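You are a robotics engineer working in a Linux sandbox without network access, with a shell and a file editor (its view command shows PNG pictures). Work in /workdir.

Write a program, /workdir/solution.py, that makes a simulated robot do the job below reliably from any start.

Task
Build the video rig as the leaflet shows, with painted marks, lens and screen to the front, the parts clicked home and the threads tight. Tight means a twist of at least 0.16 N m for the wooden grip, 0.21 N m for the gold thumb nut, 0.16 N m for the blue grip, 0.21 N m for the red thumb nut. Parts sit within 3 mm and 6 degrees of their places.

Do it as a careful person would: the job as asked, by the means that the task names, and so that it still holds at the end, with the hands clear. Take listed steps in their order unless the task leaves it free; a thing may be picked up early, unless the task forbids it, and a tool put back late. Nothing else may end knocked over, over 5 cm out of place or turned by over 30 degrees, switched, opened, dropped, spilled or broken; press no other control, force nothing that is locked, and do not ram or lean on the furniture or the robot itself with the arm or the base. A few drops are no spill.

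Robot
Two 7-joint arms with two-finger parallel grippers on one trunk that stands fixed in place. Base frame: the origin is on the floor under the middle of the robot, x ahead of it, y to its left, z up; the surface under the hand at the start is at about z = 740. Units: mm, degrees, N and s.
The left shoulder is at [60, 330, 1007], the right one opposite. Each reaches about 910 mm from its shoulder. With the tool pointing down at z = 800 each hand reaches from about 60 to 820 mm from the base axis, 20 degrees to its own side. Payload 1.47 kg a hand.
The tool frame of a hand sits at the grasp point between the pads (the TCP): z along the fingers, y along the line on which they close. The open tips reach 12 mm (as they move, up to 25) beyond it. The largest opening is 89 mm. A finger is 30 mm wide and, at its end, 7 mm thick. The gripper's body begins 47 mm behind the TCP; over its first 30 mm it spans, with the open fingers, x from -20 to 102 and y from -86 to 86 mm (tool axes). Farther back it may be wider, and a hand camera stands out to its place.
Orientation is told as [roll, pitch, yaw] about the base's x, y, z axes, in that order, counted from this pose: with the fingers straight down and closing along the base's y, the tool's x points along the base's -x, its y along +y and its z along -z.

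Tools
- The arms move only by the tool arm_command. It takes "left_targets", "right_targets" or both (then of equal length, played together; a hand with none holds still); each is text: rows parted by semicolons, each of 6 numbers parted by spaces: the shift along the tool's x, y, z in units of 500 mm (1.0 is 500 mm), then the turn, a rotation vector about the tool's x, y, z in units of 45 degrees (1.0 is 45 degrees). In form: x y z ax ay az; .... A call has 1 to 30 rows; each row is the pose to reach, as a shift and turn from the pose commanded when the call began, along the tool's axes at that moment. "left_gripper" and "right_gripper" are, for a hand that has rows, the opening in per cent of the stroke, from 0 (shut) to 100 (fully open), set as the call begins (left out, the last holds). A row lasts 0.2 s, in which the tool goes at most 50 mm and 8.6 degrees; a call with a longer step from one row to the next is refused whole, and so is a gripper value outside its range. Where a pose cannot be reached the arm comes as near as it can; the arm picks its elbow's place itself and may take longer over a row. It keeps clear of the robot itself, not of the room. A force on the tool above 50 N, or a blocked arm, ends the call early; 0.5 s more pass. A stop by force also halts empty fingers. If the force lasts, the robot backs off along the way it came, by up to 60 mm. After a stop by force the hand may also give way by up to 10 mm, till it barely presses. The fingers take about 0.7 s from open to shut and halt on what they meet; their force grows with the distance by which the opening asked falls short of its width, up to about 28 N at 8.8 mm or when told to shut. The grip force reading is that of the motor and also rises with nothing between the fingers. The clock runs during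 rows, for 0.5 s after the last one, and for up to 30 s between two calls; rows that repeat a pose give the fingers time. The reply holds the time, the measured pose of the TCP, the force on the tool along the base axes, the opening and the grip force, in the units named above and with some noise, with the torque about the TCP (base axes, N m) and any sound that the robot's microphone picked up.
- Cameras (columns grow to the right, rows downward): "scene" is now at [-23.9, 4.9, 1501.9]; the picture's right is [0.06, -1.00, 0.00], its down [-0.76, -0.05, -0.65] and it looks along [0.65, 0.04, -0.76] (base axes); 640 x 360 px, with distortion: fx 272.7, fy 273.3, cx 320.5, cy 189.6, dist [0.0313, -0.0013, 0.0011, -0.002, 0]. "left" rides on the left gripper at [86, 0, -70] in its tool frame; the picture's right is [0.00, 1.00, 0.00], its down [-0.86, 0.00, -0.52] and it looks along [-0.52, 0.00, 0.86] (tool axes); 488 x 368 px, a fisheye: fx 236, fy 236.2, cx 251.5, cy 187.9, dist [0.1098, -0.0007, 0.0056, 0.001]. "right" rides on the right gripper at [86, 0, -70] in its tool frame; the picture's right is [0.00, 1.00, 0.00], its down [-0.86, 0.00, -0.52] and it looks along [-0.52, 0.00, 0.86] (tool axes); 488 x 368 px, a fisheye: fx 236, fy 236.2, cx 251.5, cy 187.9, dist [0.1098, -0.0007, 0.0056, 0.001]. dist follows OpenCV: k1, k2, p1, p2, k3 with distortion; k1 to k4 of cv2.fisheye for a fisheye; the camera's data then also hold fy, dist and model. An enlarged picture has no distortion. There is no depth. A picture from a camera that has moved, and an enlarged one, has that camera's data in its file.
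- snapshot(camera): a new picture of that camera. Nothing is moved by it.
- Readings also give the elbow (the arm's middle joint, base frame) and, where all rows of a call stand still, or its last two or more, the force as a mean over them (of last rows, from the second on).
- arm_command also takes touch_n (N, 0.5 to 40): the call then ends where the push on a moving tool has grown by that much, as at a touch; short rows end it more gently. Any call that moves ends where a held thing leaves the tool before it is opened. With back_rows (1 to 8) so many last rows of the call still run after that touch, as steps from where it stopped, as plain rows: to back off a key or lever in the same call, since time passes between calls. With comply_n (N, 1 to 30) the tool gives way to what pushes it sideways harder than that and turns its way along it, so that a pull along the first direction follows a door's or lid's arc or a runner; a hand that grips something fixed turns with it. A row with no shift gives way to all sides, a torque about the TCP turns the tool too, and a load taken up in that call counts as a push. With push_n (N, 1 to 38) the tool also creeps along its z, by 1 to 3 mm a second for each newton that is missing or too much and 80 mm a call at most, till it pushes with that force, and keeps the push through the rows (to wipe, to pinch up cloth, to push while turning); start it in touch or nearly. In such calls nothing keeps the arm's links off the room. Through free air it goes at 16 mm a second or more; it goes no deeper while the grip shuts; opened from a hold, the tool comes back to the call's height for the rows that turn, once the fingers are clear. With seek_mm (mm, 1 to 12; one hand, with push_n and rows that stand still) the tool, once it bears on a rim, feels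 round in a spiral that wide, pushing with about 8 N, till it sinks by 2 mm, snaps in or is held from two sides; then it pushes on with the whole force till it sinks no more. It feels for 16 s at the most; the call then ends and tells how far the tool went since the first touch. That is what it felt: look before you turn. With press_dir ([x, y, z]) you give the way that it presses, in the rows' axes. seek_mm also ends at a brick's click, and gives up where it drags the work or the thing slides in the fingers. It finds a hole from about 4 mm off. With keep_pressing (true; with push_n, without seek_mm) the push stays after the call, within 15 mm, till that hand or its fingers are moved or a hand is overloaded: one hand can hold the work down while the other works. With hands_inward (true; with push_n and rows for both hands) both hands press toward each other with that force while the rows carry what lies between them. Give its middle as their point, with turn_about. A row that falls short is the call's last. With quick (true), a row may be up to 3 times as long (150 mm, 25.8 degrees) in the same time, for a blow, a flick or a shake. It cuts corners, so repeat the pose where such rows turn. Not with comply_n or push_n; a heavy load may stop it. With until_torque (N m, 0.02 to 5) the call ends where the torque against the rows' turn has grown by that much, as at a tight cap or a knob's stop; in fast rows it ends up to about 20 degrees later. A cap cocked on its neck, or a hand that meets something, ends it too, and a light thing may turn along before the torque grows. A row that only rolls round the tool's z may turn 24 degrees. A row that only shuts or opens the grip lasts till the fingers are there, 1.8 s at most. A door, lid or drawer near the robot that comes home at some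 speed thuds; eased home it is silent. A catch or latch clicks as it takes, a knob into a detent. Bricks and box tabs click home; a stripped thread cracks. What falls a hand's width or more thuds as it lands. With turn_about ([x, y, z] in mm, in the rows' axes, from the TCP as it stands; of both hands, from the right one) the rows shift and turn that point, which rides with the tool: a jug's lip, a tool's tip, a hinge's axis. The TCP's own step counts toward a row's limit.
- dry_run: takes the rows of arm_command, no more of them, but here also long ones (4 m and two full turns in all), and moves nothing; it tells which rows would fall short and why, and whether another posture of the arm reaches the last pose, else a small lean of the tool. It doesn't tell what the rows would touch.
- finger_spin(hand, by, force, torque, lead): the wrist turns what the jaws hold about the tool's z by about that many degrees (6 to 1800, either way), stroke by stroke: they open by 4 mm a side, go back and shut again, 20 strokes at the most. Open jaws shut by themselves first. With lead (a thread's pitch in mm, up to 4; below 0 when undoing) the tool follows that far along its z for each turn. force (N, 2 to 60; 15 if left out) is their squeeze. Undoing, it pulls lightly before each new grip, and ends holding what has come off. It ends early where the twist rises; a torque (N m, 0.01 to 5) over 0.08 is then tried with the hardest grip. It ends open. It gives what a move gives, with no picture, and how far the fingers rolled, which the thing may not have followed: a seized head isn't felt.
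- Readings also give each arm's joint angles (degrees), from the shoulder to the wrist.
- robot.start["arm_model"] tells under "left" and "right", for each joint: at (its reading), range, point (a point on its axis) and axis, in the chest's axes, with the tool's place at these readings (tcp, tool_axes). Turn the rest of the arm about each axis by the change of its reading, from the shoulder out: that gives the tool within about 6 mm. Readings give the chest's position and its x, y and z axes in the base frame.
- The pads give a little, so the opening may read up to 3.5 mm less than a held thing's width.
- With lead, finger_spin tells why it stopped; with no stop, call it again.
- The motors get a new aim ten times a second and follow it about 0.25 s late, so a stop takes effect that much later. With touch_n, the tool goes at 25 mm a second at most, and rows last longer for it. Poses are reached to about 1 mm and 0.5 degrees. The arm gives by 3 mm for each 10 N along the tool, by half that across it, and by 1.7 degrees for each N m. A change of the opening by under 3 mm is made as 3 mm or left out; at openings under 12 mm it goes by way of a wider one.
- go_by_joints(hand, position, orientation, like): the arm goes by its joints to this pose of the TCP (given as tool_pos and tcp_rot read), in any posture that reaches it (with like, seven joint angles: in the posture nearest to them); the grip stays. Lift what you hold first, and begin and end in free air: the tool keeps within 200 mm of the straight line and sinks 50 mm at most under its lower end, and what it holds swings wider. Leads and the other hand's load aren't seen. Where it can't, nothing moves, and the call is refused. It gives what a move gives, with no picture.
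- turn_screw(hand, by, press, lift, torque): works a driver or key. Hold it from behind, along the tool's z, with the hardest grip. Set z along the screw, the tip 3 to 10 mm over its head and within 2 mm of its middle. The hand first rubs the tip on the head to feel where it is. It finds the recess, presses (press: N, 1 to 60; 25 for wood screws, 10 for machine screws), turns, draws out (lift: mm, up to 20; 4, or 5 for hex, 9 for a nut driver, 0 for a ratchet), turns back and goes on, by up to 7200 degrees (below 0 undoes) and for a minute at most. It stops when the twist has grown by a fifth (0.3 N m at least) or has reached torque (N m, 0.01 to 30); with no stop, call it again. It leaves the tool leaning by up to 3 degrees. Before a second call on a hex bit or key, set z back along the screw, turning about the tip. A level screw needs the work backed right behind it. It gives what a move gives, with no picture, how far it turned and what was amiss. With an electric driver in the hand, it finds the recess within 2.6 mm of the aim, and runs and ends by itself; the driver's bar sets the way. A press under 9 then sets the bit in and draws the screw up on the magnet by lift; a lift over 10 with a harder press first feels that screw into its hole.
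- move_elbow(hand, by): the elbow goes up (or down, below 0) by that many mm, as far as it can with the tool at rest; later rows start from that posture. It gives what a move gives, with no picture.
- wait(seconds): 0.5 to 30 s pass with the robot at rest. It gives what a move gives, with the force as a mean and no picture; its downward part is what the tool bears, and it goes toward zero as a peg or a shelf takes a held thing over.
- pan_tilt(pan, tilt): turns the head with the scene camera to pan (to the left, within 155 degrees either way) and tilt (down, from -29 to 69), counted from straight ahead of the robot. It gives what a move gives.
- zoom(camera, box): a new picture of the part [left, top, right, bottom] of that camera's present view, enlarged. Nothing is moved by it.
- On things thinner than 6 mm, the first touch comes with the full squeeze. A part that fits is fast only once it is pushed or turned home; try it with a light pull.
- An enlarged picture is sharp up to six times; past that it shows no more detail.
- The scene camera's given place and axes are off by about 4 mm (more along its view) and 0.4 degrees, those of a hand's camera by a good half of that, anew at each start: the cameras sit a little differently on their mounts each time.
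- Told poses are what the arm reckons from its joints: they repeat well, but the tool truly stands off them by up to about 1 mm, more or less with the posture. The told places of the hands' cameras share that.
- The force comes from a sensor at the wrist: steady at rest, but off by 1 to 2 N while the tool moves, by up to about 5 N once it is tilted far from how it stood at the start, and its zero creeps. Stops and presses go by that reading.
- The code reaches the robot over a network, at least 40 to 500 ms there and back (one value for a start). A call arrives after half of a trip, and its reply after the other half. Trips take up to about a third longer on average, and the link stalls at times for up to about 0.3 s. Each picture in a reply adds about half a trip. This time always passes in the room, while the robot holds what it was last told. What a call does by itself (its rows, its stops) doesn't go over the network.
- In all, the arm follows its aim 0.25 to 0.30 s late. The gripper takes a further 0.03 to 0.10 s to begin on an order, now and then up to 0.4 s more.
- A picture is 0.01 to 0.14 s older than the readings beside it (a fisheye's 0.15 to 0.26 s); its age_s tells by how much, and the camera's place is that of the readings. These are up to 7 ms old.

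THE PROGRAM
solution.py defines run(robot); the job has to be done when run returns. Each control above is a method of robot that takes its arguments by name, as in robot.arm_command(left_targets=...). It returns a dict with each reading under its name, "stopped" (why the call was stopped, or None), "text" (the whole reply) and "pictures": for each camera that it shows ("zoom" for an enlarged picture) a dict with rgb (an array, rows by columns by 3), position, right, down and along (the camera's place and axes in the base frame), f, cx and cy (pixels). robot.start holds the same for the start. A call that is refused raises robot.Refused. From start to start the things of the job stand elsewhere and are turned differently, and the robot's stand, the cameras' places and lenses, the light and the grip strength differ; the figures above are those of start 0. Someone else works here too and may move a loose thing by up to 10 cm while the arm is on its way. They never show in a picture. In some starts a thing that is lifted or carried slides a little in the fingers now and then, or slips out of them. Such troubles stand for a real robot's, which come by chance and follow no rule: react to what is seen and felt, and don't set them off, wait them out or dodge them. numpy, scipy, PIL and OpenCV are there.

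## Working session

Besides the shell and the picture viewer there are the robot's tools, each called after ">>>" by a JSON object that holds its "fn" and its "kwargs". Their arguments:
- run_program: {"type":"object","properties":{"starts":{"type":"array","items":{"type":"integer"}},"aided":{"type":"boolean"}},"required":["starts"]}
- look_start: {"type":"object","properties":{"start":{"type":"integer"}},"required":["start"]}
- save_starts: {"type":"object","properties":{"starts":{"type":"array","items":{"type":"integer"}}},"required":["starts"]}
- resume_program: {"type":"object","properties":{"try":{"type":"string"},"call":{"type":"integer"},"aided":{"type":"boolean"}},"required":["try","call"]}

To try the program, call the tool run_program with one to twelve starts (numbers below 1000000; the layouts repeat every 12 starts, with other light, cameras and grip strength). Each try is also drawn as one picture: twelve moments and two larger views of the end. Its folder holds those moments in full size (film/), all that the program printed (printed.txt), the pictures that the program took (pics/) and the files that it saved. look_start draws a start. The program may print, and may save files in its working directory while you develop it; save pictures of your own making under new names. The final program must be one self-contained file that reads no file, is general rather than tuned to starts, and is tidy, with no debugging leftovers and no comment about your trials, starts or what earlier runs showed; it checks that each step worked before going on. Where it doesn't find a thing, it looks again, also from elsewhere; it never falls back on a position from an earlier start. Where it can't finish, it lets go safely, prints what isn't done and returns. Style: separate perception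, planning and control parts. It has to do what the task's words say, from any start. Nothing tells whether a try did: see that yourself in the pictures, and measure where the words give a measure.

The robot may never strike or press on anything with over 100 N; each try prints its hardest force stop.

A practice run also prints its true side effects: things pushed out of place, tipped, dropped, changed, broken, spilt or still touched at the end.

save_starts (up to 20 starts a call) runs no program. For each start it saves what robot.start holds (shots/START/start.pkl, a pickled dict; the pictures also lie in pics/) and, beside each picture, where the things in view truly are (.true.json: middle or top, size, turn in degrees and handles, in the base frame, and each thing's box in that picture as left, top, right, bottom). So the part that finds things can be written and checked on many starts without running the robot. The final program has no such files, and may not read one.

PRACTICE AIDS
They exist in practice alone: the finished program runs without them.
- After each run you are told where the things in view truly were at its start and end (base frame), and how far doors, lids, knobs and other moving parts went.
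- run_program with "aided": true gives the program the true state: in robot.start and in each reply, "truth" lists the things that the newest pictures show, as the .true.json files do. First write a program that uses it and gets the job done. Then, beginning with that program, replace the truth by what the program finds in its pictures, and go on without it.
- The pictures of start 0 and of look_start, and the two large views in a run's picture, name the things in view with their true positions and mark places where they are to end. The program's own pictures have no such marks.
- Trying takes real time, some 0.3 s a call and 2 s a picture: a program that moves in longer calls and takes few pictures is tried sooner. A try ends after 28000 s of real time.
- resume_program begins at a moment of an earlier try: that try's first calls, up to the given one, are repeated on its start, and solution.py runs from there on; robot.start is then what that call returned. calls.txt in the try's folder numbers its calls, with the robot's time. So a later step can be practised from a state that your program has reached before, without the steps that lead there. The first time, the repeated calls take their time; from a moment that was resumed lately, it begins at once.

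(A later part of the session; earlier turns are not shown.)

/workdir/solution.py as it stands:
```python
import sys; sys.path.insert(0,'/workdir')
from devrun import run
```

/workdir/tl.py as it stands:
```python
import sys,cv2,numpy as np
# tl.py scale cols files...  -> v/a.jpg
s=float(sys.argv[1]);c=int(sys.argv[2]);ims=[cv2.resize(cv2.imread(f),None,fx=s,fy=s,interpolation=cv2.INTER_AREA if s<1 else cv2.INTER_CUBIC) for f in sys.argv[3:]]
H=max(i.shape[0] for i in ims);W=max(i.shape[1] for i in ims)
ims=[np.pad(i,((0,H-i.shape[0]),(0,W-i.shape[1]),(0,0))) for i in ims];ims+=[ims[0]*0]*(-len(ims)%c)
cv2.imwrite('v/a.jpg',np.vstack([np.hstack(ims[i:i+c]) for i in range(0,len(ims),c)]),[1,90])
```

```bash
cd /workdir && awk '$1>=1535 && $1<=1549' runs/033_start43/log.txt | cut -c1-170; python3 tl.py 0.8 1 runs/033_start43/ov/1531_look.jpg runs/033_start43/ov/1535_look.jpg runs/033_start43/ov/1549_look.jpg
```

```text
1535  recheck mic mo (583.2 80.1 782.0) up(0.76 0.00 0.66) yaw -33  moved(2.3) v7/7
1535  facing (0.0 -0.9) 1
1535 TROUBLE in plan_transfer : no grasp is free
1535 PLAN drag mic mount left lean 30 (-32.5 56.3 0.0)
1537    l r18  (301.5 621.3 1061.1) (-0.1 -0.1 -130.3) F (1.2 0.8 1.9)  w 88.8
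1539    l r24 gripper=0.0 (560.6 114.0 919.0) (-28.8 2.9 66.2) F (1.4 1.3 1.8)  w 0.0
1541    l r5  (571.2 93.8 872.6) (-30.1 -0.2 60.1) F (1.3 1.2 2.1)  w 0.0
1542    l r4 touch_n=3 (583.4 85.1 844.2) (-30.1 -0.2 60.2) F (1.3 0.9 1.7)  w 0.0
1543    l r8 touch_n=2 (584.4 84.2 842.9) (-30.1 -0.2 60.1) F (1.1 1.2 1.6)  w 0.0 touch3
1544    l r4 push_n=4 (584.2 84.4 841.0) (-30.1 -0.2 60.1) F (1.3 0.9 1.7) T-0.04 0.31 -0.14 w 0.0
1545    l r19 push_n=4 (551.8 141.0 829.3) (-30.1 -0.2 60.1) F (1.0 0.9 1.8) T-0.05 0.27 -0.14 w 0.0
1546    l r6 push_n=1 (551.9 141.1 830.4) (-30.1 -0.2 60.1) F (1.2 0.9 1.8) T-0.04 0.31 -0.15 w 0.0
1547    l r4  (525.7 156.6 882.7) (-30.1 -0.2 60.1) F (1.3 0.6 1.7)  w 0.0
1549  recheck NONE 
1549  recheck NONE 
```

View /workdir/v/a.jpg

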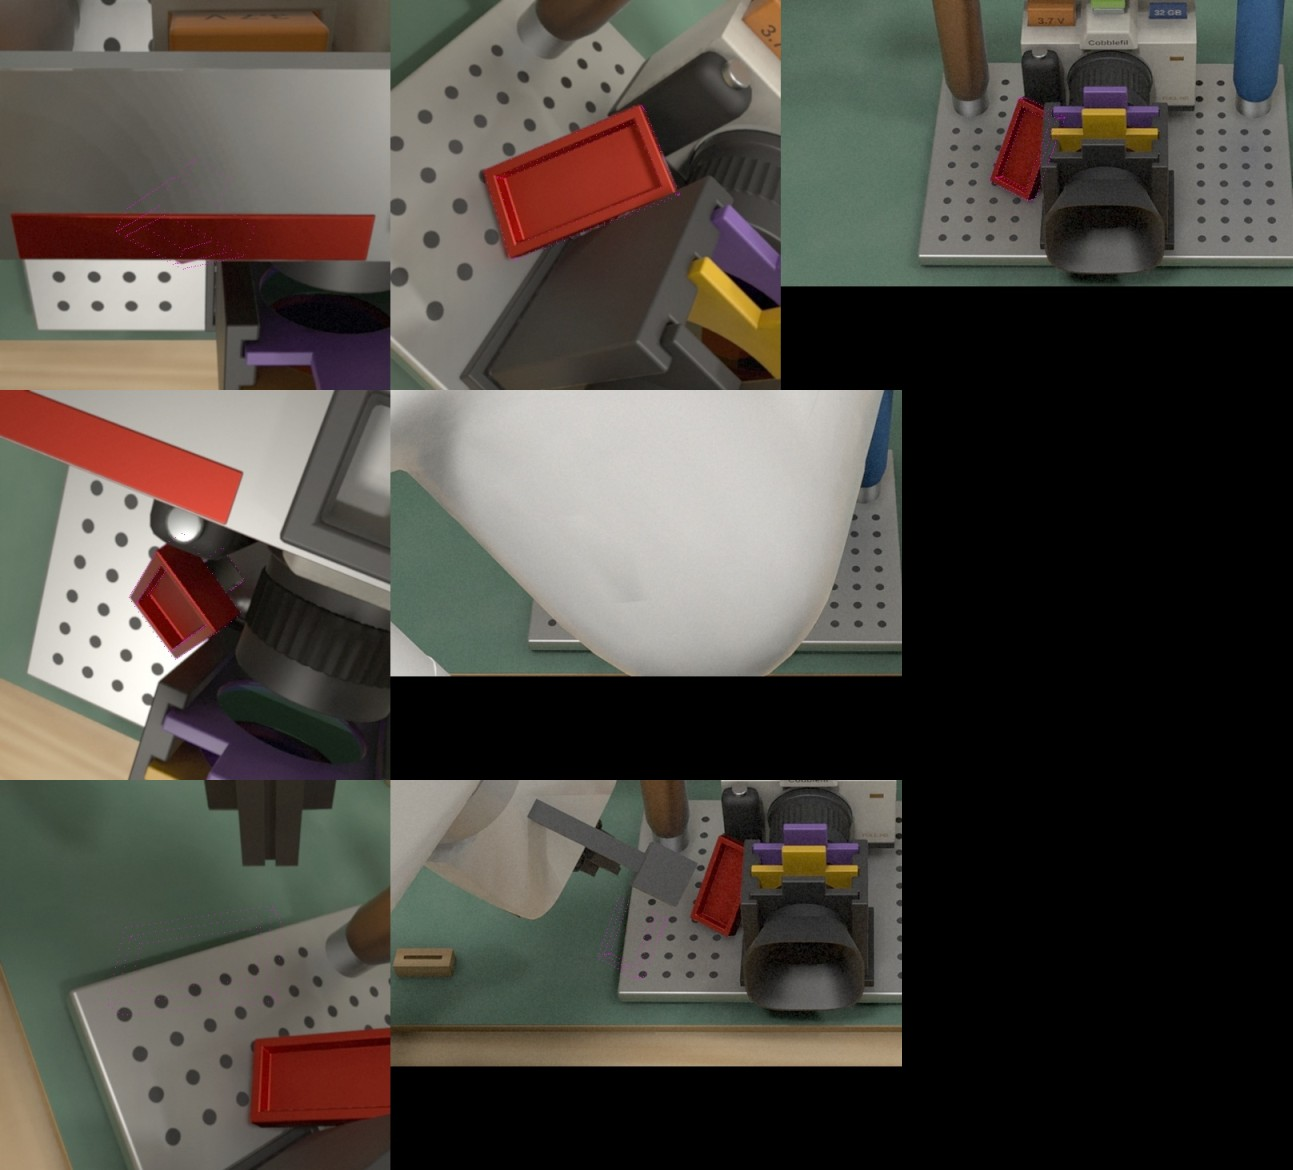

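```bash
cd /workdir && ls runs | tr '\n' ' '; grep -hE "RESULT|TRY|result|^[0-9]+ [A-Z]{3}" runs/027_start2*/log.txt | cut -c1-140 | head -50; p(){ awk -v a=$2 -v b=$3 '$1>=a && $1<=b' runs/$1/log.txt | grep -E "recheck|PLAN|TROUBLE|INSPECT" | sed 's/TROUBLE in plan_transfer : no grasp is free/BLK/' | cut -c1-125; echo; }; p 033_start42 379 880
```

```text
002_start1 003_start0 004_start0 005_start0 005_start1 005_start10 005_start11 005_start2 005_start3 005_start4 005_start5 005_start6 005_start7 005_start8 005_start9 006_start5 007_start2 008_start0 009_start0 020_start0 021_start12 021_start13 021_start14 021_start17 022_start16 022_start17 022_start18 022_start19 023_start16 024_start20 024_start21 024_start22 024_start23 025_start20 025_start22 026_start20 026_start22 027_start20 027_start22 028_start24 028_start25 028_start26 028_start27 029_start28 029_start29 029_start30 029_start37 030_start31 030_start32 030_start33 030_start34 031_start33 031_start35 031_start40 031_start44 032_start48 032_start49 032_start50 032_start51 033_start41 033_start42 033_start43 033_start46 59 CHECKPOINT s t 96 cpu 73
59 PLAN memory card left x 2.1 lean 0/0 aside to (470.0 285.0 739.8) cost 4.1 centre (0.0 0.0 27.1)
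116 EXP 8 10 0 held 20.0 w 24.0 F 25.7
137 EXP 8 2 0 held 20.0 w 24.0 F 15.9
151 EXP 8 0.6 0 held 0 w 24.0 F 26.7
172 EXP 20 2 0 held 20.0 w 21.6 F 0.7
183 EXP 8 2 4 held -1 w 20.8 F 6.4
197 EXP 8 0 0 held 0 w 33.6 F 0.1
218 EXP 8 2 -20 held 20.0 w 24.0 F 16.0
239 EXP 8 10 0 held 20.0 w 24.0 F 25.4
257 EXP 8 2 0 held 10.0 w 24.0 F 15.6
278 EXP 8 0.6 0 held 20.0 w 22.1 F 0.3
297 EXP 20 2 0 held 12.5 w 24.0 F 16.4
308 EXP 8 2 4 held -1 w 18.9 F 0.1
329 EXP 8 0 0 held 20.0 w 24.0 F 1.9
350 EXP 8 2 -20 held 20.0 w 24.0 F 16.0
371 EXP 8 10 0 held 17.5 w 24.0 F 25.5
386 EXP 8 2 0 held 2.5 w 24.0 F 15.8
407 EXP 8 0.6 0 held 20.0 w 24.0 F 2.8
426 EXP 20 2 0 held 12.5 w 24.0 F 17.2
440 EXP 8 2 4 held 0 w 22.7 F 0.7
461 EXP 8 0 0 held 20.0 w 23.2 F 0.0
484 EXP 8 2 -20 held 20.0 w 22.1 F 0.0
59 CHECKPOINT s t 86 cpu 74
59 PLAN memory card left x 2.1 lean 0/0 aside to (470.0 315.0 741.5) cost 4.1 centre (0.0 0.0 27.1)
100 EXP trouble the fingers met something on their way in
105 EXP trouble the fingers met something on their way in
110 EXP trouble the fingers met something on their way in
115 EXP trouble the fingers met something on their way in
120 EXP trouble the fingers met something on their way in
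125 EXP trouble the fingers met something on their way in
130 EXP trouble the fingers met something on their way in
135 EXP trouble the fingers met something on their way in
140 EXP trouble the fingers met something on their way in
145 EXP trouble the fingers met something on their way in
150 EXP trouble the fingers met something on their way in
155 EXP trouble the fingers met something on their way in
160 EXP trouble the fingers met something on their way in
165 EXP trouble the fingers met something on their way in
170 EXP trouble the fingers met something on their way in
175 EXP trouble the fingers met something on their way in
180 EXP trouble the fingers met something on their way in
185 EXP trouble the fingers met something on their way in
190 EXP trouble the fingers met something on their way in
195 EXP trouble the fingers met something on their way in
200 EXP trouble the fingers met something on their way in
379 TROUBLE forced drop bubble level (627.0 119.3 873.9)
381 TROUBLE in go : it slipped out of the fingers
417  recheck NONE 
417  recheck bubble (631.8 -134.8 763.7) up(-0.24 -0.26 -0.94) yaw -137 err(225.8 -354.7 11.8) moved(5.4) v3/4
417 BLK
417 BLK
417 BLK
417 PLAN blue grip right x 29.8 lean 30/30 aside to (395.0 0.0 740.6) cost 6.4 centre (0.0 -0.1 93.8)
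421  recheck NONE 
421  recheck blue g (705.9 -140.4 821.4) up(0.00 -0.00 1.00) yaw 126 err(0.9 -0.4 0.4) moved(0.7) v1/2
427 TROUBLE forced drop blue grip (648.3 -114.7 880.8)
429 TROUBLE in go : it slipped out of the fingers
474  recheck blue g (653.6 -103.1 821.2) up(0.00 0.00 1.00) yaw -110 err(0.6 -0.1 0.2) moved(0.8) v6/3
474 BLK
474 BLK
474 BLK
474 PLAN blue grip right x 29.8 lean 30/30 aside to (395.0 0.0 740.6) cost 6.4 centre (0.0 -0.1 93.8)
478  recheck blue g (653.4 -103.2 820.7) up(-0.00 -0.00 1.00) yaw -111 err(0.4 -0.2 -0.3) moved(0.5) v7/6
490 BLK
490 BLK
490 BLK
490 PLAN drag bubble level left lean 15 (-56.4 -20.5 0.0)
502  recheck NONE 
502  recheck NONE 
532  recheck NONE 
532  recheck bubble (581.7 -155.5 759.2) up(0.00 -1.00 -0.00) yaw -95 err(175.5 -374.2 8.2) moved(3.1) v3/4
532 PLAN bubble level right x 20.6 lean 45/45 final cost 7.6 centre (0.0 7.0 19.4)
536  recheck NONE 
536  recheck bubble (581.9 -153.2 763.8) up(-0.56 -0.48 0.68) yaw -42 err(178.6 -373.7 14.6) moved(5.1) v4/3
536 PLAN bubble level right x 20.6 lean 39/15 final cost 3.1 centre (0.0 -3.4 18.3)
542  recheck NONE 
542  recheck bubble (583.3 -152.7 762.6) up(-0.57 -0.49 0.66) yaw -37 err(180.0 -373.0 13.5) moved(1.9) v6/4
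542 PLAN bubble level right x 20.6 lean 36/30 final cost 3.7 centre (0.0 -3.9 18.5)
546  recheck NONE 
546  recheck bubble (584.1 -153.3 761.1) up(-0.61 -0.51 0.61) yaw -33 err(180.6 -373.6 11.9) moved(1.8) v7/6
546 PLAN bubble level right x 20.6 lean 39/30 final cost 4.4 centre (0.0 -5.8 19.8)
550  recheck NONE 
550  recheck bubble (581.2 -153.0 758.6) up(1.00 -0.00 0.00) yaw -162 err(176.7 -372.0 7.6) moved(3.9) v7/7
550 PLAN bubble level right x 20.6 lean 0/0 to (440.0 -319.1 750.9) cost 9.5 centre (0.0 -3.8 13.8)
554  recheck NONE 
554  recheck bubble (583.2 -152.7 761.7) up(-0.64 -0.47 0.61) yaw -41 err(179.8 -373.4 12.6) moved(3.8) v7/7
554 TROUBLE in pick_up : it does not lie as it seemed to
554 PLAN bubble level right x 20.6 lean 40/30 final cost 4.4 centre (0.0 -5.8 19.8)
558  recheck NONE 
558  recheck bubble (585.9 -153.9 757.1) up(0.19 -0.11 0.98) yaw 31 err(180.2 -373.9 6.7) moved(5.4) v7/7
558 PLAN bubble level left x 20.6 lean 13/0 final cost 1.5 centre (0.0 0.0 17.6)
564  recheck NONE 
564  recheck bubble (583.4 -154.5 762.2) up(-0.95 0.30 -0.08) yaw 136 err(177.0 -372.8 11.0) moved(5.7) v2/7
564 PLAN bubble level right x 20.6 lean 18/0 to (389.4 140.4 750.9) cost 9.5 centre (0.0 3.8 13.8)
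570  recheck NONE 
570  recheck bubble (584.0 -153.3 764.1) up(-0.07 -0.12 -0.99) yaw 33 err(179.4 -373.5 12.8) moved(2.3) v2/2
570 PLAN bubble level right x 20.6 lean 53/30 to (445.4 -339.4 750.9) cost 12.3 centre (0.0 5.9 10.6)
576  recheck NONE 
576  recheck bubble (584.2 -152.3 764.4) up(0.04 -0.19 -0.98) yaw 33 err(179.4 -372.9 13.0) moved(1.0) v4/2
580 TROUBLE in take : the fingers did not find it as thick as it is
581 PLAN bubble level right x 20.6 lean 19/60 to (445.4 -339.4 750.9) cost 12.5 centre (0.0 -4.4 9.3)
587  recheck NONE 
587  recheck bubble (577.0 -143.6 759.1) up(-0.55 0.01 0.83) yaw 132 err(170.9 -362.3 9.1) moved(12.5) v2/4
587 PLAN bubble level right x 20.6 lean 19/15 final cost 2.0 centre (0.0 -1.2 18.6)
593  recheck NONE 
593  recheck bubble (574.5 -138.3 761.8) up(0.26 -0.24 0.93) yaw -154 err(170.5 -358.5 11.7) moved(6.4) v4/2
593 PLAN bubble level right x 20.6 lean 21/0 final cost 1.8 centre (0.0 0.0 17.6)
599  recheck NONE 
599  recheck bubble (578.8 -142.6 758.5) up(1.00 0.00 -0.00) yaw -166 err(174.2 -361.9 7.5) moved(6.9) v2/4
599 PLAN bubble level right x 20.6 lean 0/0 to (440.0 -319.1 750.9) cost 9.5 centre (0.0 -3.8 13.8)
603  recheck NONE 
603  recheck bubble (579.0 -143.0 758.5) up(1.00 0.00 -0.00) yaw -108 err(174.9 -362.4 7.5) moved(0.4) v4/2
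603 PLAN bubble level right z 21.7 lean 0/0 to (389.4 140.4 750.9) cost 9.3 centre (-0.8 0.0 10.9)
607  recheck NONE 
607  recheck NONE 
635  recheck NONE 
635  recheck bubble (582.0 -140.7 762.3) up(-0.66 0.74 0.12) yaw 175 err(176.5 -360.0 11.6) moved(3.2) v7/4
635 TROUBLE in pick_up : it does not lie as it seemed to
635 PLAN bubble level right z 21.7 lean 27/15 to (445.4 -339.4 750.9) cost 10.2 centre (-3.0 -0.5 10.9)
639  recheck NONE 
639  recheck bubble (582.1 -140.6 762.1) up(-0.64 0.76 0.13) yaw 177 err(176.6 -360.0 11.5) moved(0.2) v7/7
644 TROUBLE in take : the fingers did not find it as thick as it is
645 PLAN bubble level right z 21.7 lean 26/15 to (389.4 140.4 750.9) cost 10.4 centre (-3.0 -0.5 10.9)
651  recheck NONE 
651  recheck bubble (583.0 -131.3 761.3) up(0.42 0.15 0.90) yaw -127 err(178.4 -350.0 11.3) moved(9.4) v2/7
651 PLAN bubble level left x 20.6 lean 26/0 final cost 2.1 centre (0.0 0.0 17.6)
657  recheck NONE 
657  recheck bubble (582.7 -131.6 759.0) up(0.97 -0.23 0.07) yaw -61 err(176.3 -350.7 8.2) moved(2.4) v4/2
657 PLAN bubble level right x 20.6 lean 14/0 to (389.4 140.4 750.9) cost 9.7 centre (0.0 5.3 13.9)
663  recheck NONE 
663  recheck NONE 
687  recheck NONE 
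687  recheck bubble (581.8 -130.8 760.5) up(-0.58 -0.01 0.82) yaw 32 err(178.2 -349.9 10.5) moved(1.0) v3/4
687 PLAN bubble level right x 20.6 lean 20/15 final cost 2.1 centre (0.0 -1.2 18.6)
691  recheck NONE 
691  recheck bubble (582.4 -128.9 758.9) up(1.00 0.00 0.00) yaw -131 err(178.7 -347.7 7.9) moved(2.6) v5/3
691 PLAN bubble level right z 21.7 lean 0/0 to (389.4 140.4 750.9) cost 9.4 centre (-0.8 0.0 10.9)
695  recheck NONE 
695  recheck NONE 
721  recheck NONE 
721  recheck bubble (584.5 -130.3 763.0) up(0.64 0.64 0.43) yaw -36 err(178.5 -349.7 13.3) moved(3.2) v7/4
721 TROUBLE in pick_up : it does not lie as it seemed to
721 PLAN bubble level right x 20.6 lean 41/45 final cost 7.0 centre (0.0 5.5 17.8)
725  recheck NONE 
725  recheck bubble (581.8 -129.7 763.4) up(-0.64 -0.41 0.64) yaw -35 err(178.4 -350.2 14.2) moved(2.9) v2/7
725 PLAN bubble level right x 20.6 lean 40/30 final cost 3.9 centre (0.0 -3.9 18.5)
729  recheck NONE 
729  recheck bubble (581.4 -129.8 763.1) up(-0.68 -0.38 0.62) yaw -38 err(178.0 -350.6 13.9) moved(0.5) v4/2
734 TROUBLE in take : the fingers did not find it as thick as it is
735 PLAN bubble level right x 20.6 lean 43/30 final cost 4.6 centre (0.0 -4.9 18.1)
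739  recheck NONE 
739  recheck bubble (579.7 -128.9 761.1) up(-0.58 0.08 0.81) yaw 162 err(173.1 -348.2 11.3) moved(2.7) v2/4
739 PLAN bubble level left x 20.6 lean 21/15 final cost 2.1 centre (0.0 1.2 18.6)
745  recheck NONE 
745  recheck bubble (581.1 -124.0 765.7) up(-0.77 -0.53 -0.34) yaw -174 err(175.4 -343.7 13.7) moved(6.8) v2/2
745 PLAN bubble level right x 20.6 lean 33/15 to (389.4 140.4 750.9) cost 10.1 centre (0.0 6.1 13.0)
751  recheck NONE 
751  recheck NONE 
777  recheck NONE 
777  recheck bubble (575.8 -124.6 763.0) up(0.33 -0.39 0.86) yaw -138 err(172.3 -344.7 13.3) moved(6.0) v3/4
777 PLAN bubble level right x 20.6 lean 22/15 final cost 2.1 centre (0.0 -1.2 18.6)
781  recheck NONE 
781  recheck bubble (577.0 -127.4 762.0) up(-0.90 -0.44 0.01) yaw -105 err(171.2 -348.0 11.0) moved(3.3) v5/3
781 PLAN bubble level right x 20.6 lean 50/45 final cost 7.7 centre (0.0 7.0 19.4)
785  recheck NONE 
785  recheck NONE 
814  recheck NONE 
814  recheck NONE 
843  recheck bubble (405.1 220.8 751.1) up(0.00 -0.00 -1.00) yaw 143 err(0.1 0.8 0.1) moved(1.4) v5/2
843 TROUBLE in pick_up : it does not lie as it seemed to
843 PLAN bubble level left x 20.6 lean 60/30 to (389.4 140.4 750.9) cost 12.6 centre (0.0 5.9 10.6)
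847  recheck bubble (405.2 220.2 751.8) up(0.00 0.00 -1.00) yaw 142 err(0.2 0.2 0.8) moved(0.9) v7/5
859 PLAN bubble level right x 20.6 lean 60/30 final cost 5.7 centre (0.0 4.9 18.1)
866  recheck bubble (380.6 134.1 750.8) up(0.00 1.00 0.00) yaw 21 err(0.7 -2.4 0.8) moved(1.5) v2/0
872 TROUBLE in go : the arm cannot go that way
```

```bash
cd /workdir; wc -l src/*.py; cat dev.cfg; cat build.py; cat edit1.py; ls
```

```text
   273 src/a_common.py
   261 src/b_parts.py
    66 src/c_robot.py
   198 src/d_perception.py
   554 src/e_finding.py
   141 src/e_tracking.py
   777 src/f_planning.py
   439 src/g_control.py
   650 src/h_job.py
  3359 total
keep=1
drop={i:0.3 for i in range(20)}
most=1
seed=5
import glob,sys
def text(upto='z'):
    return ''.join(open(f).read() for f in sorted(glob.glob('/workdir/src/*.py')) if f.split('/')[-1][0]<=upto)
if __name__=='__main__':
    t=text();open('/workdir/rig.py','w').write(t)
    if len(sys.argv)>1:open('/workdir/solution.py','w').write(t)
    print(len(t.split('\n')),'lines')
import re
def sub(fn,a,b):
    s=open(fn).read();assert s.count(a)==1,(fn,a,s.count(a));open(fn,'w').write(s.replace(a,b))
def cut(fn,a,z,b):
    s=open(fn).read();i=s.index(a);j=s.index(z,i) if z else len(s);open(fn,'w').write(s[:i]+b+s[j:])
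__pycache__
all4.sh
build.py
d1.py
d2.py
data1.py
dbg.py
dcal.py
dd.py
dev.cfg
dev0.py
devrun.py
dkin.py
dmodel.py
e2.py
e3.py
e4.py
edit1.py
fin.py
fin2.py
fit1.py
fit2.py
fits.txt
good_032.py
k
kin0.py
kv.py
lev.py
lg.sh
log.txt
m1.py
m2.py
mosaic.py
ov
p1.py
p2.py
p3.py
p4.py
pics
q1.py
q10.py
q2.py
q3.py
q4.py
q5.py
q6.py
q7.py
q8.py
q9.py
r1.py
rectg.py
rig.py
runs
s1.py
s2.pkl
s2.py
s5.pkl
sheet.py
shots
solution.py
src
st1.py
start0
stub.py
t1.py
t2.py
t3.py
t4.py
t5.py
t6.py
t7.py
t8.py
tile.py
tl.py
v
```

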